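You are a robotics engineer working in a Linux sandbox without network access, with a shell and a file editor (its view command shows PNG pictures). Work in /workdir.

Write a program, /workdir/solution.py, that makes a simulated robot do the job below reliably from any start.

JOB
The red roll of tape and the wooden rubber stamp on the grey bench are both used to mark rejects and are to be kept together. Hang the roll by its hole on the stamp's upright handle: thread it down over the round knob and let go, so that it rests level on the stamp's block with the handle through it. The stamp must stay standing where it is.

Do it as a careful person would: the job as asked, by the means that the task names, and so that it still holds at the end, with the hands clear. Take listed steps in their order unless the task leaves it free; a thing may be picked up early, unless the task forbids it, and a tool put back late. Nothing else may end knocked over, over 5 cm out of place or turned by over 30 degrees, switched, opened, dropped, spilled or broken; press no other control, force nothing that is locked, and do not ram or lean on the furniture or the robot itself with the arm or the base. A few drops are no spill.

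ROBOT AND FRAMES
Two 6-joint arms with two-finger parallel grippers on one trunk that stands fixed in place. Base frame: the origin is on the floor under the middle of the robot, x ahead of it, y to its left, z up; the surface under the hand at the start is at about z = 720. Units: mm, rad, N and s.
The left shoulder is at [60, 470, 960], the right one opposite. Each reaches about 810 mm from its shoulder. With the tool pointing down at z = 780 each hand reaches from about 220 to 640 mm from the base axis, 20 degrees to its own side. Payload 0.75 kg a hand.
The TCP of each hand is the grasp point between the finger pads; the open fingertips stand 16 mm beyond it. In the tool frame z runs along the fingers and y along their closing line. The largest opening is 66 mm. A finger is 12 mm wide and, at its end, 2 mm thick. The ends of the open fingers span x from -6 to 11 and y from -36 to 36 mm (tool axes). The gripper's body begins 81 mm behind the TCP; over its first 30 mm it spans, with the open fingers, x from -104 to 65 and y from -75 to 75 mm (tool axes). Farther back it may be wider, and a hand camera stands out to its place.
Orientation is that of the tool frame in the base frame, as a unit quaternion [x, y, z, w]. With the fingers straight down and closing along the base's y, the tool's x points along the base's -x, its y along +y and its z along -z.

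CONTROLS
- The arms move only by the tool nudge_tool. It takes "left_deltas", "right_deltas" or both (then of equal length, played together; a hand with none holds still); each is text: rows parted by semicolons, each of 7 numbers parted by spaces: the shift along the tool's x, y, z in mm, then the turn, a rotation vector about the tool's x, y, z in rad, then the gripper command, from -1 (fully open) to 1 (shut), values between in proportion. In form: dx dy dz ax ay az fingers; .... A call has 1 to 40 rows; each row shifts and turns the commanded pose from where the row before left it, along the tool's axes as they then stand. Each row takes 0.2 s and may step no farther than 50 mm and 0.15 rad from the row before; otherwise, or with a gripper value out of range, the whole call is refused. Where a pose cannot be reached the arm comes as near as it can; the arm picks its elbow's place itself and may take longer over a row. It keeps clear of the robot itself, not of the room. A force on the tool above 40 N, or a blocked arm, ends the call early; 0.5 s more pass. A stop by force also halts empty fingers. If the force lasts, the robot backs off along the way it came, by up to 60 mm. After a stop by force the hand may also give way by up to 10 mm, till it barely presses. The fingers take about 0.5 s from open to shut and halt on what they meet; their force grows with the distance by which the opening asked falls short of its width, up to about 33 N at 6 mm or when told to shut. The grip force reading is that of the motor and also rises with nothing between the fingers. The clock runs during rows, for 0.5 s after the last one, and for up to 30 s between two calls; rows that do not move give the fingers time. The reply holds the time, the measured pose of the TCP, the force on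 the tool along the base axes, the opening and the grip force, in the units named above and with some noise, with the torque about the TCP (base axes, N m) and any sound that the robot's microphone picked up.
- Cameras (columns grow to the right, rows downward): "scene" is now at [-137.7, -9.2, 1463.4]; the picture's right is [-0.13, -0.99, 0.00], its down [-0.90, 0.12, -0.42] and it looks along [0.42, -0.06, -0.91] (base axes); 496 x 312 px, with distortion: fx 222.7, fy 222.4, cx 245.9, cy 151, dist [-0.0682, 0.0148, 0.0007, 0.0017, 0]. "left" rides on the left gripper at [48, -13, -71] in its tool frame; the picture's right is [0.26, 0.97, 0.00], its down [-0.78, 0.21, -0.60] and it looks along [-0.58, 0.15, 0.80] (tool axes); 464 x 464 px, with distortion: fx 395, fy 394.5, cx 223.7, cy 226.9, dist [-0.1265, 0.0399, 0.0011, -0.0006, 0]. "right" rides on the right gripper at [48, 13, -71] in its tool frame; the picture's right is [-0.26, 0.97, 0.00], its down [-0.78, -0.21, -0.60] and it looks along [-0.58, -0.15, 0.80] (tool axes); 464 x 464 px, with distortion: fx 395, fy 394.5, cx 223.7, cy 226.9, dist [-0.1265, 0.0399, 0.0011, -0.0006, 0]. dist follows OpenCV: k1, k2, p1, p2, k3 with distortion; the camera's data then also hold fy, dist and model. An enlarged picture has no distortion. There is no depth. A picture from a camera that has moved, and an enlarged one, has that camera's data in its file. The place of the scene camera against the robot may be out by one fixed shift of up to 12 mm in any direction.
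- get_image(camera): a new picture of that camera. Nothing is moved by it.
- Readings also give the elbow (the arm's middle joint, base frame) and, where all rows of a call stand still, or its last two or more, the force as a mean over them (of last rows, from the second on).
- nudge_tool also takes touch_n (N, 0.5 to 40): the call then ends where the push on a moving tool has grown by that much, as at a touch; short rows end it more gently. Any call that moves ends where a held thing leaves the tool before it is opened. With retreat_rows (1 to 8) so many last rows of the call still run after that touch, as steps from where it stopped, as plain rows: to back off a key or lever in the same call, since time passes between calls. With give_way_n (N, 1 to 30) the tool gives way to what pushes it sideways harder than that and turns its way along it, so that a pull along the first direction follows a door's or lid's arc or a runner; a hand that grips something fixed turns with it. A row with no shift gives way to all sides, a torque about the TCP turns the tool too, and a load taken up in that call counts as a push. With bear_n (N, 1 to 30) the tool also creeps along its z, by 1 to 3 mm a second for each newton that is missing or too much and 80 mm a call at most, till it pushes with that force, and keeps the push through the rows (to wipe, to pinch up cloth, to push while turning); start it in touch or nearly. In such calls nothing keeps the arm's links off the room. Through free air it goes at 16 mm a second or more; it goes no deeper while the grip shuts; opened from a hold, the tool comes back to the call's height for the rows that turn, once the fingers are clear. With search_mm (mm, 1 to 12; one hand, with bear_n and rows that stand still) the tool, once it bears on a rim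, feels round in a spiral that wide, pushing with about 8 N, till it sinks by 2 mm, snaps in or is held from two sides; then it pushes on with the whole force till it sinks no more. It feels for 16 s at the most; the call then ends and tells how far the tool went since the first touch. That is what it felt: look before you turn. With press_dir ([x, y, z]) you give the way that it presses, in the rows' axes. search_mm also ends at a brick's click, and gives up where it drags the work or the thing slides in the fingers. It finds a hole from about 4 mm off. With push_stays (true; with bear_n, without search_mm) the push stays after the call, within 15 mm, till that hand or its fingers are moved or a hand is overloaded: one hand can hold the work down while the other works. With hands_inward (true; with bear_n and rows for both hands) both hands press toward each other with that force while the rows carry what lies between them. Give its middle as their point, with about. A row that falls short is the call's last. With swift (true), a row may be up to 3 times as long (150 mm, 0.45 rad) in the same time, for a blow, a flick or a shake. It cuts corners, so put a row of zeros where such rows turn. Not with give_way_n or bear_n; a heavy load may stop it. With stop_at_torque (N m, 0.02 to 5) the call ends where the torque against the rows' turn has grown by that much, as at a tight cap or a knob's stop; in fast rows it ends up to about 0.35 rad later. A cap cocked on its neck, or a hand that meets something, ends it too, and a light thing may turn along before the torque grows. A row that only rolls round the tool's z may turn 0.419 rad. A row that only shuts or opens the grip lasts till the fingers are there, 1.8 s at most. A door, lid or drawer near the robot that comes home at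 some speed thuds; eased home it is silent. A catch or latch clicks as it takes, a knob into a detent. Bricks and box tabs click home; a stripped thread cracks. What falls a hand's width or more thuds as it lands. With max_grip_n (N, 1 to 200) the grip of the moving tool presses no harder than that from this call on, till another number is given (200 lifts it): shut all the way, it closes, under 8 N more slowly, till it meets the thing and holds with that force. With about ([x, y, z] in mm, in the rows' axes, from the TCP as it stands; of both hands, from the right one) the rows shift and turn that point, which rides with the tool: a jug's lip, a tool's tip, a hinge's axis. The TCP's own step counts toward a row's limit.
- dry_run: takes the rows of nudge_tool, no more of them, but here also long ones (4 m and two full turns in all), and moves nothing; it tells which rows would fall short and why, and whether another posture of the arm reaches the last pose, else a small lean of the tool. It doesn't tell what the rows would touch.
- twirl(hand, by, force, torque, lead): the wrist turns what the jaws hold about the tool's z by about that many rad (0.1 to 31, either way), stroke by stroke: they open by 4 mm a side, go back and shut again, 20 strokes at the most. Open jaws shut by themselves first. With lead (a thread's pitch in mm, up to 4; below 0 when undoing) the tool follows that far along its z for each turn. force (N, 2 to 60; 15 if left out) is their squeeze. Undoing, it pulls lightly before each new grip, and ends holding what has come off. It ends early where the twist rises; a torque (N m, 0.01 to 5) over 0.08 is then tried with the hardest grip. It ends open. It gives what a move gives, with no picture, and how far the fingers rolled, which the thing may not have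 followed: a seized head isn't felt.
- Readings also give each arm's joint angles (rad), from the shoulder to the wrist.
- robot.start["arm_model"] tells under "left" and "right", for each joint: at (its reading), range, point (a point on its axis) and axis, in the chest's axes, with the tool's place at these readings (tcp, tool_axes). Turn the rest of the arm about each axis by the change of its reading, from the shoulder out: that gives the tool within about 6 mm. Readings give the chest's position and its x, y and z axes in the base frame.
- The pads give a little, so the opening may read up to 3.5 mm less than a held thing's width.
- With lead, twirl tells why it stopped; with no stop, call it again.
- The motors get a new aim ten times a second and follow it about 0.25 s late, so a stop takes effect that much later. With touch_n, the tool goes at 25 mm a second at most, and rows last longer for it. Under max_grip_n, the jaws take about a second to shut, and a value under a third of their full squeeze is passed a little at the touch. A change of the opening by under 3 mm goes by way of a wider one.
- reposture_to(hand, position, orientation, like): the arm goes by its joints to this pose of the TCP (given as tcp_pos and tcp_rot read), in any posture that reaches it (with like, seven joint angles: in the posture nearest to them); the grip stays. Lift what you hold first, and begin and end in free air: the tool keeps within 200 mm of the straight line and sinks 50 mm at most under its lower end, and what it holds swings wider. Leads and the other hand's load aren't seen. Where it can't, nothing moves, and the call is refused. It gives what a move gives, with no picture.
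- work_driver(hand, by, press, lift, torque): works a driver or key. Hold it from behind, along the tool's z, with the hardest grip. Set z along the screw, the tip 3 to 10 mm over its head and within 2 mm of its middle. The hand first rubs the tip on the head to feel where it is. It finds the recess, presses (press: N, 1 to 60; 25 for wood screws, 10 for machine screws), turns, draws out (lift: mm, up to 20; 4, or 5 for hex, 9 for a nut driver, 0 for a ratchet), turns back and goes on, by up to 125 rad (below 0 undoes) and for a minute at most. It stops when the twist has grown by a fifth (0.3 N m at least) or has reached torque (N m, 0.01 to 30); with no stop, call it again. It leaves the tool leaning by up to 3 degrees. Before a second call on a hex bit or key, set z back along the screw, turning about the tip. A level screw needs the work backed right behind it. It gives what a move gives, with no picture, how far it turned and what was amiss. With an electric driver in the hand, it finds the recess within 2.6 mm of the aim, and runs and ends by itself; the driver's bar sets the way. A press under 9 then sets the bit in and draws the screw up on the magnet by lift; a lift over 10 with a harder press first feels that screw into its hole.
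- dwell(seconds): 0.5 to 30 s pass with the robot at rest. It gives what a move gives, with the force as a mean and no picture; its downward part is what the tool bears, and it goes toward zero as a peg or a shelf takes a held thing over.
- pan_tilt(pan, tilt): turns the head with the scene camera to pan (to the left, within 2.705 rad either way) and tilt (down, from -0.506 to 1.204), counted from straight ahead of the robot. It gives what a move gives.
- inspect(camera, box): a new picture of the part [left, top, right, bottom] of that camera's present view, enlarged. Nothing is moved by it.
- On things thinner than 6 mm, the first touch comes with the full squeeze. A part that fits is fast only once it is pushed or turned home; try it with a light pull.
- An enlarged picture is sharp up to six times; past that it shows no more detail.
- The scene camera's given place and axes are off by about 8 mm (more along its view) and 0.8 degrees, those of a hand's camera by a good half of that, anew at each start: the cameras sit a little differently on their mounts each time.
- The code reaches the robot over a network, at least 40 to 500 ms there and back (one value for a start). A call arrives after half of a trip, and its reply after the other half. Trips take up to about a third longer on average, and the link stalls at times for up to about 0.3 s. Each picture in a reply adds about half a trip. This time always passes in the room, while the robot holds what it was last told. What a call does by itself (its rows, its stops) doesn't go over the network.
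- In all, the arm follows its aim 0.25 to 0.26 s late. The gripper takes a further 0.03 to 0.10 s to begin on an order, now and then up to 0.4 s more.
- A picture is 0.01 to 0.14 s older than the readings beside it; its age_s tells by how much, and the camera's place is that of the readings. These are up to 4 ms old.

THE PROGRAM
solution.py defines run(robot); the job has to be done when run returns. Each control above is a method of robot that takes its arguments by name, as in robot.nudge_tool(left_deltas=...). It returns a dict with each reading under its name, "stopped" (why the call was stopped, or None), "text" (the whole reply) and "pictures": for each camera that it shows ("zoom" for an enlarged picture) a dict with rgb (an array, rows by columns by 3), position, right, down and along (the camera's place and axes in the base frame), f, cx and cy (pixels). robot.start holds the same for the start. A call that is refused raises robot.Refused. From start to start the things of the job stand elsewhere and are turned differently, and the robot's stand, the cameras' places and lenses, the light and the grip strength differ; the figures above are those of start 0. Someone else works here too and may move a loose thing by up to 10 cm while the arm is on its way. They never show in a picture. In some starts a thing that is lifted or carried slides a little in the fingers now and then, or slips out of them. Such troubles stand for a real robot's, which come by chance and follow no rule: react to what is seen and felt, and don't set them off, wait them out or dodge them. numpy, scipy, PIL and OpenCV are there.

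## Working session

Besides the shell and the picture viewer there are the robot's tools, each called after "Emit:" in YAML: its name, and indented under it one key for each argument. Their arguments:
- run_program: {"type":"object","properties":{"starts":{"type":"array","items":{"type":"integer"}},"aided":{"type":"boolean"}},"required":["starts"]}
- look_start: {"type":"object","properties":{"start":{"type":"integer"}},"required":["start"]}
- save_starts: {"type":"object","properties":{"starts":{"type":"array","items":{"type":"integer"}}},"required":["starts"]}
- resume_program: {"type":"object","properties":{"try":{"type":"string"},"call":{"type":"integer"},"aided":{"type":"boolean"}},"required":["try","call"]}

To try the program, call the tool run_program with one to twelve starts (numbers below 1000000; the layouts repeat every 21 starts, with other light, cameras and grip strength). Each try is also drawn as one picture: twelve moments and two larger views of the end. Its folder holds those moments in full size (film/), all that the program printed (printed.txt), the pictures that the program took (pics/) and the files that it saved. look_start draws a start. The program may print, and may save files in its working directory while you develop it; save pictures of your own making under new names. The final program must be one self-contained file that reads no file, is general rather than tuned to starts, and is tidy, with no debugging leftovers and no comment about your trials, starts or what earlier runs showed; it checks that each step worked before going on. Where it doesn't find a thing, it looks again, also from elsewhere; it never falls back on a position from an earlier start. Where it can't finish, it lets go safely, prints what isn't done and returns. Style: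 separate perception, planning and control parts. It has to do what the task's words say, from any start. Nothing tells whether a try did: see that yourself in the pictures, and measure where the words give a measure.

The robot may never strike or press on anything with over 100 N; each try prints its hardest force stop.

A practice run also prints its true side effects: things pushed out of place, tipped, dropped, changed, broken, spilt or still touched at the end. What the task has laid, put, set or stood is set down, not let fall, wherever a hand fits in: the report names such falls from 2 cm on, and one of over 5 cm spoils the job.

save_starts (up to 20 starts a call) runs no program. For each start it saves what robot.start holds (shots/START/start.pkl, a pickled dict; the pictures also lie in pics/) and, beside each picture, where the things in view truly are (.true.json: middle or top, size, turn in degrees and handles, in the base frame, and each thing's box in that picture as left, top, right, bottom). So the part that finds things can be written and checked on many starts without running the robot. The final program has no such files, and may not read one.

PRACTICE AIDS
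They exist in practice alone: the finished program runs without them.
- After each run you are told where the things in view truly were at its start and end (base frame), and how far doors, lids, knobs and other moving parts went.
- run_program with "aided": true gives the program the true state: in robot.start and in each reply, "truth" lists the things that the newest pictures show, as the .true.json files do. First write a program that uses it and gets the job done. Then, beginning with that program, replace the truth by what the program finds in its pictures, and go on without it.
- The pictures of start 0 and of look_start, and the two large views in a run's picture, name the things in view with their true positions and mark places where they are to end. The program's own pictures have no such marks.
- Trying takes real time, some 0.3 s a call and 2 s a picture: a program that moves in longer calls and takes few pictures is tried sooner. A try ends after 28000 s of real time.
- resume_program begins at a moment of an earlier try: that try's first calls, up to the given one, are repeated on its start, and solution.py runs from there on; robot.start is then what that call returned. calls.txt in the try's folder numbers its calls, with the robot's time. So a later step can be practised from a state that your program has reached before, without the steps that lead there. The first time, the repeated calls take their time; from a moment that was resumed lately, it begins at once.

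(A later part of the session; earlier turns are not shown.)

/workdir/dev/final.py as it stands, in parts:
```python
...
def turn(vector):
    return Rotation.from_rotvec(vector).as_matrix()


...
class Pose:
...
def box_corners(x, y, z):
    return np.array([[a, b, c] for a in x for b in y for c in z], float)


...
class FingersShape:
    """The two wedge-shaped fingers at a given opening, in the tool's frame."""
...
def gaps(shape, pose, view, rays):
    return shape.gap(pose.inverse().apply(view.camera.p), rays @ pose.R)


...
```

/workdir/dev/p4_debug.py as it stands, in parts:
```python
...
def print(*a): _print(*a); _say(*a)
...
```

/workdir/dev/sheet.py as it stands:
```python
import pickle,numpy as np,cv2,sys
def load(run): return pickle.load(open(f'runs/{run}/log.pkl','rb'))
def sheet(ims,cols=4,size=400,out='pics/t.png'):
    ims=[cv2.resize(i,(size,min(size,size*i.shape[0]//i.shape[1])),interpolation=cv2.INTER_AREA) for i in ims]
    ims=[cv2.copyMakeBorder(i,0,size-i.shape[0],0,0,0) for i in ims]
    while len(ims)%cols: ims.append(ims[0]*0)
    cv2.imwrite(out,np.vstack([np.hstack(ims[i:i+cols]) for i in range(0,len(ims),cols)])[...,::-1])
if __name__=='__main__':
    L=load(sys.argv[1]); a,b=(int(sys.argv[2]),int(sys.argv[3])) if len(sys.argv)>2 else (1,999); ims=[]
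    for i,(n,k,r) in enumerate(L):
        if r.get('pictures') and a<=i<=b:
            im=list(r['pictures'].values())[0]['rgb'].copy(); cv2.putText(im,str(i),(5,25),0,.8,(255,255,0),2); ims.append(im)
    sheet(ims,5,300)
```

```bash
cd /workdir; cat dev/p2_planning.py; cat dev/p4_debug.py; cat dev/build.sh
```

```text
# ======================================================================================
# Planning
# ======================================================================================

TRAVEL_Z = 860.0  # the TCP's height for moves across the bench
GRIP_DEPTH = 12.5  # how far the fingertips reach down the roll's wall
GRASP_OPENING, NARROW_OPENING = 32.0, 22.0  # at the latter, the wall just cannot wedge between the fingers
LEANS = np.radians([20.0, 28.0])  # of the roll as it is threaded
OFFSET = 3.5  # of the roll from the handle toward its pinched side, as room for the inner finger
HOVER_HEIGHT = HANDLE_HEIGHT + 43  # of the roll over the block, as it comes to the knob
MOST_SLANT = np.radians(10)  # a thing that seems to slant more than this really does
RELAY_COST = 2.0  # of passing the roll from hand to hand, on the scale of awkwardness()

# In the tool's frame: balls (x, y, z, radius) that enclose the hand, and the lowest points of its camera.
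HAND_BALLS = np.array([[0, 30, -15, 40], [0, -30, -15, 40], [0, 38, -80, 55], [0, -38, -80, 55],
                       [60, 0, -80, 25], [-100, 0, -115, 35]], float)
CAMERA_POINTS = np.array([[45.0, 0, -50], [70, 0, -60]])
PLATE_FRONT, PLATE_TOP = 160.0, 830.0  # of the robot's own plate, which the hands must keep clear of


class Kinematics:
    """One arm's joints, from the model that the robot reports."""
    JOINTS = [0, 1, 3, 4, 5, 6]

    def __init__(self, start, side):
        model = start["arm_model"][side]
        chest = Pose(np.array(start["chest position"]), np.array(start["chest axes"]).T)
        self.at = np.array(model["at"])[self.JOINTS]
        self.points = chest.apply(np.array(model["point"])[self.JOINTS])
        self.axes = unit(np.array(model["axis"])[self.JOINTS] @ chest.R.T)
        self.tool = chest @ Pose(np.array(model["tcp"]), np.array(model["tool_axes"]).T)
        self.tool.R = Rotation.from_matrix(self.tool.R).as_matrix()
        self.shoulder = self.points[1]
        # Keep off the stops, the stretched elbow and the straight wrist.
        self.low, self.high = (np.array(model["range"])[self.JOINTS] + [0.15, -0.15]).T
        self.low[2:5] = 0.3, -1.3, 0.25
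        self.high[3] = 1.3

    def forward(self, q):
        """The tool's pose and the Jacobian."""
        link = Pose(np.zeros(3), np.eye(3))
        points, axes = [], []
        for point, axis, R in zip(self.points, self.axes, turn(self.axes * (q - self.at)[:, None])):
            points.append(link.apply(point))
            axes.append(link.R @ axis)
            link = link @ Pose(point - R @ point, R)
        tool = link @ self.tool
        return tool, np.hstack([np.cross(axes, tool.p - np.array(points)), axes]).T

    def inverse(self, pose, q):
        """Joint angles for the pose, found from q on, or None."""
        for _ in range(25):
            tool, jacobian = self.forward(q)
            error = np.r_[pose.p - tool.p, turn_vector(pose.R @ tool.R.T)]
            step = np.linalg.lstsq(jacobian, error, rcond=None)[0]
            if np.abs(step).max() < 1e-4:
                return q + step
            q = q + step / max(1.0, np.abs(step[:5]).max() / 0.4)
        return None

    def posture(self, pose):
        """Joint angles within the comfortable range for the pose, or None."""
        wrist = pose.apply([0, 0, -np.linalg.norm(self.tool.p - self.points[4])])
        if np.linalg.norm(wrist - self.shoulder) > np.linalg.norm(np.diff(self.points[[1, 2, 4]], axis=0), axis=1).sum():
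            return None
        seed = self.at.copy()
        seed[5] += turn_vector(pose.R @ self.tool.R.T) @ self.axes[5]
        q = self.inverse(pose, seed)
        if q is None:
            return None
        q[5] = (q[5] + np.pi) % (2 * np.pi) - np.pi
        return q if ((self.low < q) & (q < self.high)).all() else None


def awkwardness(arm, tool):
    """What speaks against a pose: strained joints, the hand near the plate or far ahead, a snag met there."""
    tool = arm.as_read(tool)
    balls, radii = tool.apply(HAND_BALLS[:, :3]), HAND_BALLS[:, 3]
    room = (np.linalg.norm(np.maximum(balls[:, ::2] - [PLATE_FRONT, PLATE_TOP], 0), axis=1) - radii).min()
    q = arm.kinematics.posture(tool) if room > 2 else None
    if q is None:
        return np.inf
    strain = 4 * max(0, 0.7 - q[2]) + 2 * max(0, abs(q[5]) - 2.2) + 2 * max(0, 0.6 - q[4])
    snags = sum(np.linalg.norm(snag.p - tool.p) + 60 * turn_between(snag.R, tool.R) < 50 for snag in arm.snags)
    return strain + max(0, 20 - room) / 8 + ((balls[:, 0] + radii).max() - tool.p[0]) / 200 + 3 * snags


def cheapest(options):
    """The best of some (cost, plan) pairs as such a pair; the plan is None if none is feasible."""
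    return min((o for o in options if np.isfinite(o[0])), key=lambda o: o[0], default=(np.inf, None))


def plan_look(arm, point, distance, like=None):
    """A pose, turned like the given one if possible, whose camera sees the point past the fingers."""
    aim = np.array([-0.3 * np.sign(arm.camera.p[1]), -0.3, 1.0] if arm.grip else [0.0, -0.2, 1.0])
    like = (like or arm.pose).R
    options = []
    for tip in (0.0, 0.3, 0.6):
        for R in [like] + [turn(yaw * UP) @ TOOL_DOWN for yaw in np.arange(12) * np.pi / 6]:
            R = turn(unit(np.cross(point - arm.kinematics.shoulder, UP)) * tip) @ R
            camera = Pose(np.zeros(3), R) @ arm.camera
            tool = Pose(point - camera.apply(distance * unit(aim)), R)
            tool = tool.shifted(camera.R @ aim * min(0, (TRAVEL_Z - 10 - tool.p[2]) / (camera.R @ aim)[2]))
            options.append((awkwardness(arm, tool) + turn_between(like, R), tool))
        best = cheapest(options)[1]
        if best:
            return best
    return None


def roll_frame(centre, normal, toward_grip):
    """The roll's frame: z through its hole, y toward the place where it is pinched."""
    x = unit(np.cross(toward_grip, normal))
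    return Pose(np.array(centre, float), np.column_stack([x, np.cross(normal, x), normal]))


def grip_of(roll, tool):
    """The roll's frame in the tool's."""
    normal = roll.axis * -np.sign(roll.axis @ tool.axis)
    return tool.inverse() @ roll_frame(roll.p, normal, tool.apply(FINGERTIP) - roll.p)


def pinch(arm, tip=0.0):
    """The grip to aim for, with the roll on the camera's side and the tool tipped about its y."""
    side = np.sign(arm.camera.p[1])
    normal = turn([0, tip, 0]) @ -UP
    centre = FINGERTIP + [0, side * WALL_RADIUS, 0] + normal * (GRIP_DEPTH - ROLL_HALF_HEIGHT)
    return roll_frame(centre, normal, [0, -side, 0])


def grasp_pose(roll, bearing, grip):
    return roll_frame(roll.p, roll.axis, heading(bearing)) @ grip.inverse()


def room_to_stamp(tool, opening, stamp):
    """The least distance from the fingers' backs and the camera to the stamp."""
    if stamp is None:
        return np.inf
    corners = FingersShape(opening).corners
    share = np.linspace(0, 1, 15)[:, None, None]
    edges = corners[:4] + share * (corners[4:] - corners[:4])
    backs = np.concatenate([edges[:, [1, 3]], edges[:, [1, 3]].mean(1, keepdims=True)], 1).reshape(-1, 3)
    points = (stamp.inverse() @ tool).apply(np.vstack([backs, backs * [1, -1, 1], CAMERA_POINTS]))
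    handle = np.linalg.norm(points[:, None] - np.outer(STAMP.balls[:, 0], UP), axis=2) - STAMP.balls[:, 1]
    block = (np.abs(points + BLOCK_HEIGHT * UP) - [BLOCK_HALF_LENGTH, BLOCK_HALF_WIDTH, BLOCK_HEIGHT]).max(1)
    return min(handle.min(), block.min())


def threaded(roll, stamp):
    """Is the handle in the roll's hole?"""
    return apart(roll.p, stamp.p) < HOLE_RADIUS - 3


@dataclass
class Grasp:
    """How the roll is picked up: the pinched place's bearing, the grip, and the tool's outward lean."""
    bearing: float
    grip: Pose
    lean: float
    opening: float

    def tool_pose(self, roll):
        leaning = Pose(FINGERTIP, turn([-self.lean * np.sign(self.grip.p[1]), 0, 0])) @ Pose(-FINGERTIP, np.eye(3))
        return grasp_pose(roll, self.bearing, self.grip) @ leaning


def plan_grasp(arm, roll, stamp):
    """Cost and Grasp. With the handle in the hole, the fingers come in leaning and nearly shut."""
    to_shoulder = arm.kinematics.shoulder - roll.p
    leans, opening = ((0.0, 0.15, 0.3), NARROW_OPENING) if threaded(roll, stamp) else ((0.0,), GRASP_OPENING)
    for tips in ((0.0,), (-0.25, 0.25), (-0.5, 0.5)):
        options = []
        for tip, lean, offset in product(tips, leans, np.arange(-8, 8) * np.pi / 8):
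            grasp = Grasp(np.arctan2(to_shoulder[1], to_shoulder[0]) + offset, pinch(arm, tip), lean, opening)
            tool = grasp.tool_pose(roll)
            room = room_to_stamp(tool, opening, stamp)
            if room > 0:
                strain = max(awkwardness(arm, tool), awkwardness(arm, tool.shifted(100 * UP)))
                crowding = max(0, 25 - room) / 25 + max(0, 6 - room) / 3
                options.append((strain + crowding + 0.2 * abs(offset) + 8 * abs(tip) + lean, grasp))
        cost, grasp = cheapest(options)
        if grasp:
            break
    return cost, grasp


def sound(grip):
    """Do the fingers still hold the wall deeply and squarely enough to thread the roll?"""
    fingertip = grip.inverse().apply(FINGERTIP)
    return ROLL_HALF_HEIGHT - fingertip[2] > 5 and angle_between(grip.axis, -UP) < 0.6


@dataclass
class Threading:
    """How the roll goes over the handle: the pinched place's bearing in the stamp's frame, and the lean."""
    bearing: float
    lean: float

    def roll_pose(self, stamp, height):
        """The roll about the handle, pinched side low, its middle that high over the block."""
        out = heading(self.bearing)
        normal = UP * np.cos(self.lean) + out * np.sin(self.lean)
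        return stamp @ roll_frame(OFFSET * out + height * UP, normal, out)

    @property
    def seat(self):
        """The height of the roll's middle at which it meets the block."""
        foot = Pose(np.zeros(3), np.eye(3))
        roll = self.roll_pose(foot, 0)
        corners = box_corners((1 - BLOCK_HALF_LENGTH, BLOCK_HALF_LENGTH - 1), (1 - BLOCK_HALF_WIDTH, BLOCK_HALF_WIDTH - 1), (0,))
        return (ROLL_HALF_HEIGHT + roll.inverse().apply(corners)[:, 2].max()) / np.cos(self.lean)


def plan_threading(arm, stamp, grip):
    """Cost and Threading. Across the block the roll has room, so it is pinched on that side if possible."""
    for lean in LEANS:
        options = []
        for bearing in np.arange(24) * np.pi / 12:
            way = Threading(bearing, lean)
            strain = max(awkwardness(arm, way.roll_pose(stamp, height) @ grip.inverse())
                         for height in (ROLL_HALF_HEIGHT, HOVER_HEIGHT))
            options.append((strain + 3 * abs(np.cos(bearing)) + 15 * (lean - LEANS[0]), way))
        cost, way = cheapest(options)
        if way:
            break
    return cost, way


def plan_unthreading(arm, stamp):
    """The pose in which a roll just pinched on the stamp stands free about the handle, or None."""
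    out = stamp.R.T @ (arm.pose @ arm.grip).R[:, 1]
    way = Threading(np.arctan2(out[1], out[0]), LEANS[0])
    tool = way.roll_pose(stamp, way.seat + 8) @ arm.grip.inverse()
    return tool if np.isfinite(awkwardness(arm, tool)) else None


def plan_spot(view, giver, grip, taker, roll, stamp):
    """A bare spot where one arm can set the roll down and the taker pick it up, or None."""
    nearest = min(roll.p[0], stamp.p[0]) - 60
    spots = box_corners(np.arange(nearest, nearest + 260, 20), np.arange(-300, 301, 20), (BENCH_Z,))
    stretch = np.maximum(*(apart(spots, arm.kinematics.shoulder) for arm in (giver, taker)))
    costs = (np.maximum(stretch - 550, 0) + np.maximum(140 - apart(spots, stamp.p), 0)
             + np.maximum(PLATE_FRONT + 130 - spots[:, 0], 0) + 0.1 * apart(spots, roll.p))
    spots = spots[np.argsort(costs)]
    spots = spots[apart(spots, stamp.p) > 100][:150]
    for spot in spots[bare_bench(view, spots, ROLL_RADIUS + 20, None if giver.grip else roll)][:8]:
        lying = Pose(spot + ROLL_HALF_HEIGHT * UP, np.eye(3))
        if plan_set_down(giver, lying, grip, stamp) is not None and plan_grasp(taker, lying, stamp)[1]:
            return lying
    return None


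def plan_set_down(arm, lying, grip, stamp):
    """The bearing of the pinched place with which the arm can lay the roll there, or None."""
    options = []
    for bearing in np.arange(16) * np.pi / 8:
        tool = grasp_pose(lying, bearing, grip)
        crowding = max(0, 30 - room_to_stamp(tool, GRASP_OPENING, stamp)) / 8
        strain = max(awkwardness(arm, tool), awkwardness(arm, tool.shifted(100 * UP)))
        options.append((strain + crowding + 0.3 * turn_between(arm.pose.R, tool.R), bearing))
    return cheapest(options)[1]


def hangs_level(roll, stamp):
    """Does the stamp stand, and the roll rest level on its block with the handle through it?"""
    return (threaded(roll, stamp) and abs(roll.p[2] - stamp.p[2] - ROLL_HALF_HEIGHT) < 8
            and angle_between(roll.axis, stamp.axis) < np.radians(7) and angle_between(stamp.axis, UP) < MOST_SLANT)



# ---- development only ----
import pickle as _pk, traceback as _tb
np.set_printoptions(precision=1, suppress=True, linewidth=200)
_LOG=[]; _T={}; _N=[0,0]
class _Spy:
    def __init__(s,r): s._r=r; s.start=r.start; s.Refused=r.Refused; _LOG.append(('start',{},r.start)); _note(r.start)
    def __getattr__(s,n):
        f=getattr(s._r,n)
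        def g(**k):
            r=f(**k); _LOG.append((n,k,r)); _note(r); _N[0]+=1; _N[1]=r.get('clock',_N[1]); return r
        return g
def _note(r):
    for x in r.get('truth') or []:
        if x['name'].startswith(('roll','rubber')):
            k=x['name'][:2]; _T[k]=x
def _truth():
    if len(_T)<2: return ''
    a,b=_T['ro'],_T['ru']; R=turn(np.radians(b['yaw'])*UP)
    return f"T rel{R.T@(np.array(a['centre'])-b['centre']+[0,0,22])} tilt {a['tilt']} st{b['centre']} {b['tilt']}"
_F=open('dbg.txt','w'); _print=print
def _say(*a): _print(f'[{_N[0]} {_N[1]:.0f}s]',*a,file=_F,flush=True)
def print(*a): _print(*a); _say(*a)
_run=run; _track=track; _find=find; _st=still_there; _sf=sight_fingers; _cg=Job.check_grip; _mv=Arm.move; _hl=hangs_level; _cmp=compare
_last=[None]
def compare(*a):
    _last[0]=_cmp(*a); return _last[0]
def _s(s): return 'None' if s is None else f'{s.pose.p} ax{np.degrees(s.pose.axis[:2])} m{s.match:.2f} o{s.overlap:.2f} s{s.shown:.2f} sd{s.spread[:3].max():.1f}/{np.degrees(s.spread[3:5].max()):.1f}'
def track(shape,*a):
    _last[0]=None; s=_track(shape,*a); _say('track',shape.name,_s(s),'' if s else _s(_last[0])); return s
def find(shape,*a):
    s=_find(shape,*a); _say('find',shape.name,_s(s)); return s
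def sight_fingers(v,t,o):
    s=_sf(v,t,o); _say('fingers',s and t.inverse().apply(s.p)); return s
def hangs_level(r,s):
    _say('RESULT',s.inverse().apply(r.p),np.degrees(angle_between(r.axis,s.axis)).round(1),_truth()); return _hl(r,s)
def still_there(*a):
    r=_st(*a); _say('still',r,round(_last[0].overlap,2)); return r
def _tvec():
    return np.array(_T['ro']['centre'])-_T['ru']['centre']+[0,0,22] if len(_T)==2 else np.full(3,np.nan)
def _c(self,*a,**k):
    v=_cg(self,*a,**k); h=self.holder; r=h.pose@h.grip; rel=''
    if self.stamp and apart(r.p,self.stamp.p)<90:
        o=unit(r.R[:,1]*[1,1,0]); M=np.array([np.cross(o,UP),o,UP]); e=M@(r.p-self.stamp.p)
        rel=f"REL {e} err {e-M@_tvec()} lean {np.degrees(angle_between(r.axis,UP)):.1f} st {_T.get('ru',{}).get('centre')} {_T.get('ru',{}).get('tilt')}"
    _say('   grip',h.grip.p,np.degrees(h.grip.axis[:2]),'w',h.opening,'Troll',_T.get('ro',{}).get('centre'),_T.get('ro',{}).get('tilt'),rel); return v
def _m(self,pose,*a,**k):
    n=_N[0]; _mv(self,pose,*a,**k); _say('move',self.side,pose.p,'err',self.pose.p-pose.p,'b',(self.bias*1e3).round().astype(int),'T',[(x['centre'],x['tilt']) for x in _T.values()] if pose.p[2]<815 else '')
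Job.check_grip=_c; Arm.move=_m
def run(robot):
    try: _run(_Spy(robot))
    except Exception: print(_tb.format_exc())
    finally: _pk.dump(_LOG,open('log.pkl','wb'))
cd /workdir; cat dev/p1_perception.py dev/p2_planning.py dev/p3_control.py > dev/final.py
if [ "$1" = final ]; then cp dev/final.py solution.py; else cat dev/final.py dev/p4_debug.py > solution.py; fi
python3 -m py_compile solution.py
```

```bash
cd /workdir; cat dev/p3_control.py
```

```text
# ======================================================================================
# Control
# ======================================================================================

class Setback(Exception):
    """A step did not work; the job goes on from a fresh look."""


class Arm:
    """One arm. Poses are the read ones, with the tool's slant put right by what its camera saw."""
    # Half of the band in which friction holds each joint against its motor.
    PLAY = np.array([0.001, 0.019, 0.006, 0.0, 0.001, 0.0])
    MOST_BIAS = 0.045

    def __init__(self, robot, side):
        self.robot, self.side = robot, side
        self.kinematics = Kinematics(robot.start, side)
        self.note(robot.start)
        self.aim = self.read  # the commanded pose
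        self.bias = np.zeros(6)  # the middle of each joint's band
        self.squeeze = -1.0
        self.level, self.bench_z = np.eye(3), BENCH_Z
        self.mount = self.read.inverse() @ camera_pose(robot.start["pictures"][side])
        self.camera, self.calibrated = self.mount, False
        self.grip = None  # the held roll's frame in the tool's
        self.grip_sound = False
        self.snags = []  # poses at which a move came to nothing

    def note(self, reply):
        self.read = Pose(np.array(reply[self.side + "_tcp_pos"]),
                         Rotation.from_quat(reply[self.side + "_tcp_rot"]).as_matrix())
        self.joints = np.array(reply[self.side + "_joint angles"])[Kinematics.JOINTS]
        self.opening = reply[self.side + "_grip_width"]

    @property
    def pose(self):
        return Pose(self.read.p, self.level @ self.read.R)

    def as_read(self, pose):
        return Pose(pose.p, self.level.T @ pose.R)

    def angles(self, read_pose, near=None):
        q = self.kinematics.inverse(read_pose, self.joints if near is None else near)
        if q is None:
            raise Setback(f"the {self.side} arm does not reach that far")
        return q

    # -- moving --------------------------------------------------------------------------

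    def send(self, aims, rest):
        """Play commanded poses as rows, then so many rows of rest."""
        rows, last = [], self.aim
        for aim in aims:
            shift, twist = aim.p - last.p, turn_vector(last.R.T @ aim.R)
            parts = 1 + int(max(np.linalg.norm(shift) / 45, np.linalg.norm(twist) / 0.145))
            for k in range(parts):
                rows.append(np.r_[(last.R @ turn(twist * k / parts)).T @ shift, twist] / parts)
            last = aim
        rows += [np.zeros(6)] * rest
        for first in range(0, len(rows), 40):
            text = ";".join(" ".join(f"{v:.5f}" for v in (*row, self.squeeze)) for row in rows[first:first + 40])
            reply = self.robot.nudge_tool(**{self.side + "_deltas": text})
            self.note(reply)
            fault = reply["stopped"] or next((key for key in reply if "out of reach" in key), None)
            if fault:
                self.aim = self.read
                self.snags.append(self.read)
                raise Setback(f"the {self.side} arm did not get there ({fault})")
        self.aim = last

    def move(self, pose, pace=25.0):
        """One straight move of pace mm a row, with each joint led by its friction."""
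        goal, start, q = self.as_read(pose), self.read, self.angles(self.read)
        end = self.kinematics.posture(goal)
        end = self.angles(goal) if end is None else end
        lead = self.angles(self.aim) - q
        count = 1 + int(max(np.linalg.norm(goal.p - start.p) / pace, np.abs(end - q).max() / 0.13))
        first, aims, way = q, [], np.zeros(6)
        for share in np.arange(1, count + 1) / count:
            between = first + share * (end - first)
            pose = Pose(start.p + share * (goal.p - start.p), self.kinematics.forward(between)[0].R)
            step = self.angles(pose, between) - q
            way = np.where(np.abs(step) > 0.002 / count, np.sign(step), way)
            q = q + step
            aims.append(self.kinematics.forward(q + np.where(way != 0, self.bias + way * self.PLAY, lead))[0])
        self.send(aims, rest=2)

        reached = self.angles(self.read)
        lead = self.angles(self.aim) - reached
        slid = (way != 0) & (np.abs(reached - first) > 0.002)
        bias = np.where(slid, lead - way * self.PLAY, np.clip(self.bias, lead - self.PLAY, lead + self.PLAY))
        # More than sag explains means that the robot has set its commanded pose anew.
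        self.bias = np.clip(bias, -self.MOST_BIAS, self.MOST_BIAS)
        if (self.bias != bias).any():
            self.aim = self.kinematics.forward(reached + lead + self.bias - bias)[0]

    def descend(self, tool_at, heights, look, tolerance):
        """Come down by steps, each of which also makes good what the last left over.

        look() renews the estimates behind tool_at(height). If the tool ends farther off than the
        tolerance along its axes, the last steps are done again, so it never pushes on in contact.
        """
        for steps in (heights, heights[-3:], heights[-3:], heights[-3:]):
            for height in steps:
                self.move(tool_at(height), pace=8.0)
                look()
            if (np.abs(tool_at(heights[-1]).inverse().apply(self.pose.p)) < tolerance).all():
                return
        self.snags.append(self.read)
        raise Setback(f"the {self.side} hand does not come to its place")

    def rise(self):
        if self.pose.p[2] < TRAVEL_Z - 25:
            self.move(self.pose.shifted((TRAVEL_Z - self.pose.p[2]) * UP), pace=15.0)

    def travel(self, pose):
        """Go up, across and down to the pose."""
        self.rise()
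        if pose.p[2] < TRAVEL_Z - 25:
            self.move(pose.shifted((TRAVEL_Z - pose.p[2]) * UP), pace=35.0)
        self.move(pose, pace=35.0)

    def withdraw(self):
        """Draw the empty fingers back and up, and open them."""
        start, back = self.pose, unit(UP - self.pose.axis)
        if start.p[2] < TRAVEL_Z - 25:
            for distance in (12, 30, 60):
                self.move(start.shifted(distance * back), pace=6.0)
        self.rise()
        self.set_opening(MAX_OPENING)

    def park(self):
        shoulder = self.kinematics.shoulder
        place = np.array([shoulder[0] + 270, 0.8 * shoulder[1], TRAVEL_Z + 130])
        if np.linalg.norm(self.pose.p - place) > 40:
            self.travel(Pose(place, TOOL_DOWN))

    def set_opening(self, width):
        self.squeeze = float(np.clip(1 - 2 * width / MAX_OPENING, -1, 1))
        self.send([], rest=3)

    # -- seeing --------------------------------------------------------------------------

    def look(self):
        """A view from the hand. The first good sight of the fingertips calibrates the camera's place."""
        picture = self.robot.get_image(camera=self.side)["pictures"][self.side]
        self.read = camera_pose(picture) @ self.mount.inverse()
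        view = View(picture, self.pose @ self.camera)
        if not self.calibrated and self.opening > GRASP_OPENING - 5:
            seen = sight_fingers(view, self.pose, self.opening)
            if seen:
                self.camera, self.calibrated = seen.inverse() @ view.camera, True
                view.camera = self.pose @ self.camera
        if self.calibrated:
            view.place_fingers(FingersShape(self.opening), self.pose)
        return view

    def level_by(self, shape, upright):
        """Take a thing that stands on the bench as plumb line and as gauge of the bench's height."""
        R = turn_onto(upright.axis, UP)
        self.level = R @ self.level
        upright = Pose(self.read.p - R @ self.read.p, R) @ upright
        self.bench_z = upright.p[2] - shape.rest_height
        return upright


class Job:
    """The job's steps, and what is known of the two things."""

    def __init__(self, robot):
        self.robot = robot
        self.arms = [Arm(robot, "left"), Arm(robot, "right")]
        self.roll = self.stamp = None  # where they were last seen to stand

    @property
    def holder(self):
        return next((arm for arm in self.arms if arm.grip), None)

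    def other(self, arm):
        return self.arms[arm is self.arms[0]]

    # -- finding the things --------------------------------------------------------------

    def scene_view(self):
        """The bench in front of the robot, enlarged from the scene camera."""
        self.robot.pan_tilt(pan=0.0, tilt=1.0)
        picture = self.robot.get_image(camera="scene")["pictures"]["scene"]
        corners = View(picture).project(box_corners((200, 600), (-400, 400), (BENCH_Z,)))
        box = np.clip([corners.min(0), corners.max(0)], 0, picture["rgb"].shape[1::-1])
        return View(self.robot.inspect(camera="scene", box=box.astype(int).ravel().tolist())["pictures"]["zoom"])

    def surveys(self):
        """Views of the bench from one place after another. A held roll stays over the bench."""
        holder = self.holder
        if holder:
            yield self.scene_view()
            holder.travel(Pose(np.r_[self.roll.p[:2], TRAVEL_Z], holder.pose.R))
        else:
            for arm in self.arms:
                arm.park()
        yield self.scene_view()
        for ahead, aside in ((330, 60), (280, 260), (480, 120), (200, 60), (350, -120)):
            for arm in [holder] if holder else self.arms:
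                point = np.array([ahead, aside * np.sign(arm.kinematics.shoulder[1]), BENCH_Z])
                stand = plan_look(arm, point, 380)
                if stand:
                    self.other(arm).park()
                    arm.travel(stand)
                    yield arm.look()

    def search(self):
        """Find whichever of the two things has no known place."""
        for view in self.surveys():
            if not self.holder:
                roll = find(ROLL, view)
                self.roll = self.roll or roll and roll.pose
            stamp = find(STAMP, view)
            self.stamp = self.stamp or stamp and stamp.pose
            if self.roll and self.stamp:
                return
        raise Setback("the roll is not in sight" if self.stamp else "the stamp is not in sight")

    def examine(self, arm, shape, rough, like=None):
        """Bring the arm's camera before a thing and give its pose, or None if it is not about."""
        self.other(arm).park()
        near, far = 185, 330
        distance, seen = near, None
        for _ in range(3):
            stand = plan_look(arm, rough.apply(shape.middle), distance, like)
            if stand is None:
                return None
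            arm.travel(stand)
            seen = find(shape, arm.look())
            if seen and seen.whole and apart(seen.pose.p, rough.p) < 50 and distance == near:
                break
            if seen is None and distance == far:
                return None
            rough, distance = (seen.pose, near) if seen else (rough, far)
        if seen is None:
            return None
        slant = angle_between(turn_onto(seen.pose.axis, UP) @ arm.level @ UP, UP)
        return arm.level_by(shape, seen.pose) if slant < MOST_SLANT and seen.whole else seen.pose

    def check_grip(self, arm):
        """Measure how the roll lies in the fingers now; gives the view."""
        view = arm.look()
        held = track_held(view, arm.pose @ arm.grip)
        if held is None:
            arm.send([], rest=3)
        if arm.opening < 6:
            arm.grip = self.roll = None
            arm.withdraw()
            raise Setback("the roll is not in the fingers")
        if held:
            arm.grip = grip_of(held.pose, arm.pose)
        arm.grip_sound = held is not None and sound(arm.grip)
        return view

    def hung(self, arm):
        """Look at the result, if need be from two distances, and tell whether it is right."""
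        roll = stamp = None
        for distance in (170, 230):
            stand = plan_look(arm, self.stamp.apply(STAMP.middle), distance)
            if stand is None:
                break
            self.other(arm).park()
            arm.travel(stand)
            view = arm.look()
            roll = track(ROLL, view, self.stamp.shifted(ROLL_HALF_HEIGHT * UP), leeway(10, 10, 0.2, 0.1)) or find(ROLL, view)
            if roll:
                view.place_roll(roll.pose)
            stamp = track(STAMP, view, self.stamp, leeway(8, 4, 0.05, 0.1)) or find(STAMP, view)
            if stamp and roll and hangs_level(roll.pose, stamp.pose):
                return True
        self.roll, self.stamp = roll and roll.pose, stamp and stamp.pose
        if not (roll and stamp):
            raise Setback("the roll and the stamp are not both to be seen there")
        return False

    # -- the steps -----------------------------------------------------------------------

    def pick(self, arm):
        """Pinch the roll's wall and lift it a little."""
        grasp = plan_grasp(arm, self.roll, self.stamp)[1]
        self.roll = self.examine(arm, ROLL, self.roll, grasp and grasp.tool_pose(self.roll))
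        if self.roll is None:
            raise Setback("the roll is no longer where it was")
        if apart(self.roll.p, self.stamp.p) < 120:
            view = arm.look()
            view.place_roll(self.roll)
            seen = track(STAMP, view, self.stamp, leeway(8, 4, 0.1, 0.1)) or find(STAMP, view)
            self.stamp = seen.pose if seen else self.stamp
        grasp = plan_grasp(arm, self.roll, self.stamp)[1]
        if grasp is None:
            raise Setback(f"the {arm.side} hand cannot get at the roll")
        on_stamp = threaded(self.roll, self.stamp)

        def tool_at(height):
            tool = grasp.tool_pose(self.roll)
            return tool.shifted(-height * tool.axis)

        def watch_roll():
            close = np.linalg.norm(arm.pose.p - tool_at(0).p) < 20
            seen = track(ROLL, arm.look(), self.roll, leeway(2, 1, 0.005, 0.1) if close else leeway(6, 3, 0.01, 0.1))
            if seen is None or np.linalg.norm(seen.pose.p - self.roll.p) > 20:
                self.roll = None
                arm.withdraw()
                raise Setback("the roll has moved")
            if on_stamp:
                self.stamp = self.stamp.shifted(seen.pose.p - self.roll.p)
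            self.roll = Pose(seen.pose.p, self.roll.R)

        arm.set_opening(grasp.opening)
        arm.travel(tool_at(70))
        watch_roll()
        arm.descend(tool_at, (45, 26, 12, 0), watch_roll, (3, 3, 2))
        arm.set_opening(0)
        arm.grip = grasp.grip
        free = on_stamp and plan_unthreading(arm, Pose(self.stamp.p, turn_onto(self.stamp.axis, UP) @ self.stamp.R))
        arm.move(free or arm.pose.shifted(20 * UP), pace=6.0)
        self.check_grip(arm)

    def let_go(self, arm, openings):
        self.roll, arm.grip = arm.pose @ arm.grip, None
        for opening in openings:
            arm.set_opening(opening)
        arm.withdraw()

    def set_down(self, arm, spot):
        """Lay the held roll on the bench there."""
        lying = Pose(np.r_[spot[:2], arm.bench_z + ROLL_HALF_HEIGHT], np.eye(3))
        bearing = plan_set_down(arm, lying, arm.grip, self.stamp)
        if bearing is None:
            raise Setback("the place for the roll is out of reach")
        arm.travel(grasp_pose(lying, bearing, arm.grip).shifted(100 * UP))
        for height in (35, 12, -1):
            self.check_grip(arm)
            arm.move(grasp_pose(lying, bearing, arm.grip).shifted(height * UP), pace=12.0)
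        self.let_go(arm, [GRASP_OPENING])

    def relay(self, giver, taker):
        """Bring the roll to a bare spot from which the taker can pick it up."""
        grip = giver.grip or plan_grasp(giver, self.roll, self.stamp)[1].grip
        spots = (plan_spot(view, giver, grip, taker, self.roll, self.stamp) for view in self.surveys())
        spot = next(filter(None, spots), None)
        if spot is None:
            raise Setback("there is no bare spot for the roll")
        if not giver.grip:
            self.pick(giver)
        self.set_down(giver, spot.p)

    def thread(self, arm):
        """Lower the held roll over the knob onto the block, and let go."""
        def plan():
            way = plan_threading(arm, self.stamp, arm.grip)[1]
            if way is None or not arm.grip_sound:
                raise Setback("this grip does not do for threading")
            return way

        def tool_at(height):
            return way.roll_pose(self.stamp, height) @ arm.grip.inverse()

        def watch(from_above):
            """From above, the stamp's place is measured; lower down the roll hides too much of it."""
            view = self.check_grip(arm)
            if not arm.grip_sound:
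                raise Setback("the roll has slid too far in the fingers")
            seen = from_above and track(STAMP, view, self.stamp, leeway(1.5, 1, 0.005, 0.01))
            if seen:
                self.stamp = Pose(seen.pose.p, self.stamp.R)
            elif not still_there(STAMP, view, self.stamp):
                self.stamp = None
                arm.rise()
                raise Setback("the stamp has moved")

        way = plan()
        self.stamp = self.examine(arm, STAMP, self.stamp, tool_at(0))
        if self.stamp is None:
            raise Setback("the stamp is no longer where it was")
        if angle_between(self.stamp.axis, UP) > MOST_SLANT:
            raise Setback("the stamp does not stand upright")
        way = plan()
        arm.travel(tool_at(HOVER_HEIGHT + 12))
        arm.descend(tool_at, HOVER_HEIGHT - np.array([0, 12, 24]), lambda: watch(True), (2.5, 2.5, 6))
        arm.descend(tool_at, np.linspace(64, way.seat + 2, 5), lambda: watch(False), (1.6, 2.5, 3))
        self.let_go(arm, [(arm.opening + NARROW_OPENING) / 2, NARROW_OPENING])

    def choose_hanger(self):
        """The arm that is to thread the roll; a relay counts as an extra cost."""
        def cost(arm):
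            fetch = (0.0 if arm.grip else RELAY_COST) if self.holder else plan_grasp(arm, self.roll, self.stamp)[0]
            return min(fetch, RELAY_COST) + plan_threading(arm, self.stamp, arm.grip or pinch(arm))[0]

        hanger = cheapest((cost(arm), arm) for arm in self.arms)[1]
        if hanger is None:
            raise Setback("no hand reaches the stamp")
        return hanger

    def attempt(self):
        """One go at the job from the present state."""
        for arm in self.arms:
            if arm.grip:
                self.check_grip(arm)
            elif arm.opening < MAX_OPENING - 5:
                arm.withdraw()
        if not (self.roll and self.stamp):
            self.search()
        hanger = self.choose_hanger()
        if self.holder:
            if self.holder is not hanger or not hanger.grip_sound:
                self.relay(self.holder, hanger)
        elif threaded(self.roll, self.stamp) and self.hung(hanger):
            return
        else:
            direct, by_other = (plan_grasp(arm, self.roll, self.stamp)[0] for arm in (hanger, self.other(hanger)))
            if direct > max(RELAY_COST, by_other):
                self.relay(self.other(hanger), hanger)

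        if not hanger.grip:
            self.pick(hanger)
        self.thread(hanger)
        if not self.hung(hanger):
            raise Setback("the roll does not rest level on the block")

    def clear_hands(self):
        """Lay the roll down if it is still held, and take the hands out of the way."""
        if self.holder:
            self.check_grip(self.holder)
            if self.stamp:
                self.relay(self.holder, self.holder)
            else:
                self.set_down(self.holder, self.roll.p)
        for arm in self.arms:
            if arm.opening < MAX_OPENING - 5:
                arm.withdraw()
            arm.park()

    def persist(self, step, tries):
        """Repeat a step till it goes through; tells whether it did."""
        for _ in range(tries):
            try:
                step()
                return True
            except (Setback, self.robot.Refused) as setback:
                print(f"Setback: {setback}.")
        return False


def run(robot):
    job = Job(robot)
    if job.persist(job.attempt, 12):
        print("Done: the roll rests level on the stamp's block, with the handle through it.")
    else:
        print("Not done: the roll does not hang level on the stamp's handle.")
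    if not job.persist(job.clear_hands, 3):
        print("Not done: the hands could not be taken clear.")
```

```bash
cd /workdir; cat dev/fstat.py; echo ------; cat dev/fingers.py; echo ------; cat dev/brief.py; echo -----; cat dev/replay.py; ls runs | tail -30
```

```text
import sys,glob,os; sys.path.insert(0,'dev')
from sheet import *; from final import *
import final
np.set_printoptions(precision=1,suppress=True,linewidth=200)
data=[]
for d in sorted(glob.glob('runs/01[14-6]_*')):
    run=os.path.basename(d); L=load(run); S=L[0][2]; seen={}; op={}
    for i,(n,k,r) in enumerate(L):
        for side in ('left','right'):
            if side+'_grip_width' in r: op[side]=r[side+'_grip_width']
        if n!='get_image' or k['camera']=='scene' or op[k['camera']]<20: continue
        side=k['camera']; key=(side,op[side]>50)
        if key in seen and seen[key][0]>0.93: continue
        rd=Pose(np.array(S[side+'_tcp_pos']),Rotation.from_quat(S[side+'_tcp_rot']).as_matrix()); mount=rd.inverse()@camera_pose(S['pictures'][side])
        v=View(r['pictures'][side],mount); tool=Pose(np.zeros(3),np.eye(3)); got=[]; f0=final.fit
        def f(*a,**k): s=f0(*a,**k); got.append((a[2],s)); return s
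        final.fit=f; sight_fingers(v,tool,op[side]); final.fit=f0
        if got and got[0][1].match>seen.get(key,(0,))[0]: seen[key]=(got[0][1].match,got[0][1].pose.p,op[side],i,mount,v.rays(got[0][0]))
    for side in ('left','right'):
        a,b=seen.get((side,True)),seen.get((side,False))
        if a and b:
            shut=[j for j,(n,k,r) in enumerate(L) if n=='nudge_tool' and side+'_deltas' in k and k[side+'_deltas'].endswith(' 1.00000')]
            pre=[r for n,k,r in L[:shut[0]] if n=='nudge_tool'][-1] if shut else None
            print(run,side,a[1],round(a[0],2),b[1],round(b[0],2),b[2],'diff',b[1]-a[1],pre and (pre[side+'_tcp_pos'][2],pre[side+'_contact_force'][2]))
            data.append((run,side,a,b))
pickle.dump(data,open('dev/fstat.pkl','wb'))
------
import sys; sys.path.insert(0,'dev')
from sheet import *; from final import *
np.set_printoptions(precision=1,suppress=True,linewidth=200)
import final
ims=[]
for a in sys.argv[1:]:
    run,idx=a.split(':'); L=load(run); S=L[0][2]
    for i in map(int,idx.split(',')):
        side=L[i][1]['camera']; p=L[i][2]['pictures'][side]
        rd=Pose(np.array(S[side+'_tcp_pos']),Rotation.from_quat(S[side+'_tcp_rot']).as_matrix()); mount=rd.inverse()@camera_pose(S['pictures'][side])
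        op=[r[side+'_grip_width'] for n,k,r in L[:i] if side+'_grip_width' in r][-1]
        v=View(p,mount); tool=Pose(np.zeros(3),np.eye(3)); got=[]; f0=final.fit
        def f(*a,**k): s=f0(*a,**k); got.append((a[2],s)); return s
        final.fit=f; r=sight_fingers(v,tool,op); final.fit=f0
        im=cv2.resize((np.clip(v.rgb*.7,0,1)**.6*255).astype(np.uint8),None,fx=1.5,fy=1.5)
        if got:
            e,s=got[0]; print(run,i,op,s.pose.p,np.degrees(turn_vector(s.pose.R)),round(s.match,2),s.spread[:3],r is not None,'f',p['f'])
            g=cv2.resize(v.gap_map(FingersShape(op),s.pose),im.shape[1::-1]); cv2.drawContours(im,cv2.findContours((g<0).astype(np.uint8),cv2.RETR_LIST,cv2.CHAIN_APPROX_NONE)[0],-1,(255,255,0),1)
            for q in e: im[int(q[1]*1.5+.75),int(q[0]*1.5+.75)]=(0,255,255)
        else: print(run,i,op,'few')
        cv2.putText(im,str(i),(5,25),0,.8,(255,255,0),2); ims.append(im)
sheet(ims[:4],2,696)
------
import sys,glob,re
for pat in sys.argv[1:]:
  for d in sorted(glob.glob(f'runs/{pat}*'),key=lambda s:int(s.split('start')[1])):
    L=open(d+'/dbg.txt').read().splitlines(); print('==',d)
    rel=[l for l in L if 'REL' in l]
    for i,l in enumerate(L):
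        if 'Setback' in l or 'Not done' in l or 'RESULT' in l or 'Error' in l: print('  ',l[:150])
    if rel:
        print('   n',len(rel),'last',re.search(r'REL.*lean \S+',rel[-1]).group(0),'grip',re.search(r'grip (.*) Troll',rel[-1]).group(1))
        print('   path',' '.join(re.search(r'REL (\[.*?\])',l).group(1).replace('  ',' ') for l in rel))
-----
import sys,pickle,os
run=sys.argv[1]; L=pickle.load(open(f'/workdir/runs/{run}/log.pkl','rb')); src=open('/workdir/solution.py').read()
os.makedirs('/tmp/rp/'+run,exist_ok=True); os.chdir('/tmp/rp/'+run)
class End(BaseException): pass
class Fake:
    class Refused(Exception): pass
    start=L[0][2]; i=0
    def __getattr__(s,n):
        def g(**k):
            Fake.i+=1
            if Fake.i>=len(L) or L[Fake.i][0]!=n: print('diverged at',Fake.i,n); raise End
            return L[Fake.i][2]
        return g
G={'__name__':'sol'}; import types; m=types.ModuleType('sol'); sys.modules['sol']=m
exec(compile(src,'solution.py','exec'),m.__dict__)
try: m.run(Fake())
except End: pass
print(open('dbg.txt').read())
008_start0
009_start0
009_start3
009_start4
010_start0
011_start0
011_start3
011_start4
012_start3
013_start13
014_start1
014_start2
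014_start3
014_start5
014_start6
014_start7
014_start8
015_start15
015_start19
015_start7
016_start10
016_start11
016_start12
016_start13
016_start14
016_start16
016_start17
016_start18
016_start20
016_start9
```

```bash
cd /workdir; python3 dev/brief.py 016
```

```text
== runs/016_start9
   [92 126s] RESULT [-1.3 -3.   6. ] 0.5 T rel[-0.5  3.6  9. ] tilt 0 st[404.0, 98.0, 759.0] 0
   n 11 last REL [-0.8  4.1 15.1] err [-0.2  0.5  1.1] lean 19.7 grip [  0.9 -32.8  14.6] [-1.5  0.4] w 11.3
   path [ 0.9  3.5 102.1] [ 1.8 5. 89.4] [ 0.4 0.8 83.3] [ -0.3  3.1 104.1] [-1.5 3.3 92.7] [-0.6 3.8 81.3] [ 1.  5.3 62.3] [ 2.6 4.8 50.7] [ 0.8 1.7 41.4] [ 0.5 1.6 29. ] [-0.8 4.1 15.1]
== runs/016_start10
   [53 74s] RESULT [-0.7  2.5  5.9] 2.0 T rel[0.3 1.4 9. ] tilt 0 st[273.0, 81.0, 759.0] 0
   n 8 last REL [-0.2  3.1 17.1] err [-0.6  0.3  0.1] lean 20.2 grip [13.8 40.4 12.7] [ 0.7 -0.1] w 11.1
   path [ 1.3  3.1 105.9] [ 0.  2.5 92.7] [-0.9 3.5 81.6] [ 0.2 4.4 63.6] [-1.4 3.9 52.6] [ 2.1 4.6 37.9] [-1.2 4. 29.6] [-0.2 3.1 17.1]
== runs/016_start11
   [92 122s] RESULT [2.6 4.3 6.9] 1.5 T rel[-1.2 -5.   9. ] tilt 0 st[436.0, 116.0, 759.0] 0
   n 11 last REL [ 1.3  3.5 17.3] err [0.4 0.5 3.3] lean 20.1 grip [  0.5 -33.   12.5] [1.  0.3] w 11.6
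   path [ 0.9  4.3 104.6] [ 0.2 3.8 92.3] [-0.1 3.2 78.8] [ 0.9 3. 64.2] [-2.1 2.7 50.7] [ 1.2 2.7 40.1] [-0.  3.6 27.1] [ 2.8 1.9 18. ] [-3.4 6.5 34. ] [ 3.1 2.6 29.2] [ 1.3 3.5 17.3]
== runs/016_start12
   [17 30s] Setback: the roll has moved.
   [53 78s] Setback: the right hand does not come to its place.
   [90 130s] Setback: the right hand does not come to its place.
   [127 181s] Setback: the right hand does not come to its place.
   [164 233s] Setback: the right hand does not come to its place.
   [179 263s] Setback: the roll has moved.
   [215 308s] Setback: the right hand does not come to its place.
   [230 336s] Setback: the roll has moved.
   [266 389s] Setback: the right hand does not come to its place.
   [281 419s] Setback: the roll has moved.
   [304 455s] Setback: the right arm did not get there (stopped in row 4 (right hand): the force on the tool passed its limit at 40 N (the readings are f
   [345 518s] Setback: the right hand does not come to its place.
   [345 518s] Not done: the roll does not hang level on the stamp's handle.
== runs/016_start13
   [57 82s] RESULT [-4.2 -2.3  7.7] 1.1 T rel[-4.3 -2.5  9. ] tilt 0 st[414.0, 82.0, 759.0] 0
   n 8 last REL [ 1.1  4.9 22.5] err [0.9 2.6 2.5] lean 19.8 grip [ 1.6 32.9 12.4] [ 1.9 -0.2] w 12.2
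   path [ 0.1  4.3 103.7] [-0.6 2.4 98.7] [-1.3 3.7 80.5] [-1.6 3.9 65.4] [-1.1 4.7 51.7] [-0.9 3.5 44.6] [ 1.  1.7 33.3] [ 1.1 4.9 22.5]
== runs/016_start14
   [15 29s] Setback: the roll has moved.
   [71 116s] RESULT [ 6.9 -2.   5.2] 1.3 T rel[ 3.4 -2.3  9. ] tilt 0 st[381.0, -19.0, 759.0] 0
   n 11 last REL [-1.6  3.3 20.5] err [1.1 0.1 1.5] lean 20.2 grip [ 1.1 32.7 11.6] [ 1.  -0.6] w 11.5
   path [ -0.1  4.5 106.5] [-0.5 5.1 93.6] [ 0.4 4. 79.3] [ 0.8 1.3 64.6] [ 3.5 3.3 49.6] [-2.7 4.2 43.1] [-1.1 4.1 27.9] [-1.7 3.8 21.5] [ 1.7 4.7 35.4] [-0.1 4. 32.6] [-1.6 3.3 20.5]
== runs/016_start16
   [51 81s] RESULT [ 1.3 -3.9  6.8] 1.9 T rel[ 0.7 -4.4  9. ] tilt 0 st[350.0, 140.0, 759.0] 0
   n 8 last REL [ 1.2  3.5 18.6] err [-0.4 -1.2 -0.4] lean 28.2 grip [ 1.1 32.5 11.4] [ 0.3 -0.1] w 11.1
   path [ -1.5  4.4 104.7] [-2.4 2.1 98.2] [ 0.1 2.5 80.4] [ 0.9 3.5 64.1] [ 0.7 4.6 50.6] [ 0.  3. 41.5] [ 1.8 -0.4 33.2] [ 1.2 3.5 18.6]
== runs/016_start17
   [98 135s] RESULT [-0.8  0.4  6.5] 0.8 T rel[ 0.9 -0.4  9. ] tilt 0 st[359.0, 150.0, 759.0] 0
   n 8 last REL [-0.5  3.2 14.8] err [ 0.9  1.4 -0.2] lean 20.0 grip [  1.1 -32.7  13.7] [-3.7  1.1] w 11.7
   path [ -2.4  4.2 104.6] [-1.8 4.8 92.2] [-2.3 4.4 78.8] [-1.6 2.3 60.9] [-0.1 5.7 55. ] [ 1.2 5.4 41.4] [-1.4 3.4 27.9] [-0.5 3.2 14.8]
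== runs/016_start18
   [64 78s] RESULT [ 4.5 -1.4  5.2] 0.5 T rel[-2.   0.9  9. ] tilt 0 st[437.0, 6.0, 759.0] 0
   n 14 last REL [ 1.1  2.4 17.2] err [-0.9  2.4  1.2] lean 20.2 grip [  1.3 -32.6  12.4] [0.8 0.1] w 12.0
   path [ 3.8  6.3 103.6] [ 0.3 4.4 96.8] [-2.8 1.7 84.2] [ 2.7 5.8 97. ] [-3.3 4.2 99.1] [ 2.2 6.6 80.5] [ 3.7 4.4 98.8] [ 0.1 3.6 96.7] [ 1.7 3.4 79.7] [ 2.6 4. 63.3] [ 0.2 3.7 50.5] [-3.6 1.1 45.8] [ 3.4 4.5 26.4] [ 1.1 2.4 17.2]
== runs/016_start20
   [86 116s] RESULT [-1.5 -2.2  5.3] 1.4 T rel[-0.4  2.2  9. ] tilt 0 st[416.0, 88.0, 759.0] 0
   n 8 last REL [-0.   3.4 18. ] err [ 0.  -0.2  1. ] lean 20.0 grip [  1.1 -32.9  12.5] [1.1 0.6] w 11.3
   path [ -1.9  5.1 102.6] [-0.4 5.2 93.8] [-0.6 4.5 78.5] [-1.7 3.4 62.1] [ 1.6 3.8 54.2] [ 0.4 2.7 41.6] [-0.5 2.7 28.8] [-0.  3.4 18. ]
```

```bash
cd /workdir; cat > dev/fjoint.py <<'EOF'
import sys,pickle; sys.path.insert(0,'dev')
from final import *
import __main__
from scipy.optimize import least_squares
from scipy.sparse import lil_matrix
np.set_printoptions(precision=2,suppress=True,linewidth=200)
data=[d for d in pickle.load(open('dev/fstat.pkl','rb')) if d[2][0]>0.9 and d[3][0]>0.9]
print(len(data))
def shape(P,op):
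    f=FingersShape.__new__(FingersShape); op=op+P[8]*(op-66)/34
    tip=box_corners(P[0:2],P[2:4]+op/2,(16+P[9]*(op-66)/34,)); flare=box_corners(P[4:6],P[6:8],(-1.0,))
    f.corners=np.vstack([tip,tip+70*flare]); f.edges=np.vstack([np.eye(3)[:2],flare]); return f
P0=np.array([-1.2,8.3,-1.3,.4,-.33,.21,.08,.40,0,0])
class V: pass
def res(x,free):
    P=P0.copy(); P[free]=x[:len(free)]; out=[]
    for k,(run,side,a,b) in enumerate(data):
        y=x[len(free)+6*k:][:6]; pose=Pose(y[:3],turn(y[3:]/100))
        for s in (a,b):
            v=V(); v.camera=s[4]; out.append(gaps(shape(P,s[2]),pose,v,s[5][::3]))
        out.append(y[3:]/100/0.008*0.2)
    out.append([(P[0]+P[1]-7.1)*3])
    return np.concatenate(out)
for free in ([],list(range(8)),list(range(9)),list(range(10))):
    n=len(free); x0=np.r_[P0[free],np.concatenate([np.r_[d[2][1],0,0,0] for d in data])]
    r=res(x0,free); S=lil_matrix((len(r),len(x0))); S[:,:n]=1; i=0
    for k,d in enumerate(data):
        m=len(d[2][5][::3])+len(d[3][5][::3])+3; S[i:i+m,n+6*k:n+6*k+6]=1; i+=m
    o=least_squares(res,x0,args=(free,),jac_sparsity=S,loss='cauchy',f_scale=0.3,x_scale='jac',max_nfev=40)
    Y=o.x[n:].reshape(-1,6)
    print(n,'cost',round(o.cost,1),'med',np.median(np.abs(o.fun)).round(3),'P',o.x[:n])
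    for side in ('left','right'):
        m=np.array([d[1]==side for d in data]); print('   ',side,m.sum(),'mean',Y[m].mean(0),'sd',Y[m].std(0))
EOF
sh dev/build.sh; time python3 dev/fjoint.py
```

```text
24
0 cost 284.6 med 0.13 P []
    left 7 mean [ 1.7  -1.08 -1.31 -0.71 -1.02 -0.24] sd [2.18 3.26 4.07 0.43 0.46 0.35]
    right 17 mean [ 1.28  0.22 -2.22  0.79 -1.05  0.37] sd [4.48 2.41 3.72 0.54 0.71 0.63]
8 cost 190.0 med 0.107 P [-1.81  8.14 -0.7   1.01 -0.4   0.2   0.12  0.43]
    left 7 mean [ 1.3  -0.75 -0.28 -0.27 -0.45 -0.07] sd [2.2  3.38 4.04 0.48 0.4  0.28]
    right 17 mean [ 0.88 -0.17 -1.22  0.28 -0.48  0.08] sd [4.53 2.5  3.72 0.31 0.64 0.51]
9 cost 132.3 med 0.037 P [-1.28  8.28 -1.3   0.36 -0.33  0.21  0.09  0.41 -1.5 ]
    left 7 mean [ 1.54 -1.   -1.2  -0.25 -0.14 -0.08] sd [2.18 3.31 4.06 0.38 0.37 0.33]
    right 17 mean [ 1.16  0.1  -2.18  0.27 -0.2   0.05] sd [4.44 2.45 3.64 0.29 0.63 0.49]
10 cost 132.4 med 0.038 P [-1.26  8.28 -1.3   0.36 -0.33  0.21  0.09  0.41 -1.5  -0.07]
    left 7 mean [ 1.54 -1.   -1.22 -0.25 -0.21 -0.06] sd [2.18 3.31 4.05 0.38 0.37 0.33]
    right 17 mean [ 1.17  0.1  -2.2   0.26 -0.29  0.02] sd [4.44 2.45 3.64 0.28 0.63 0.49]
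real	1m38.328s
user	1m37.931s
sys	0m0.324s
```

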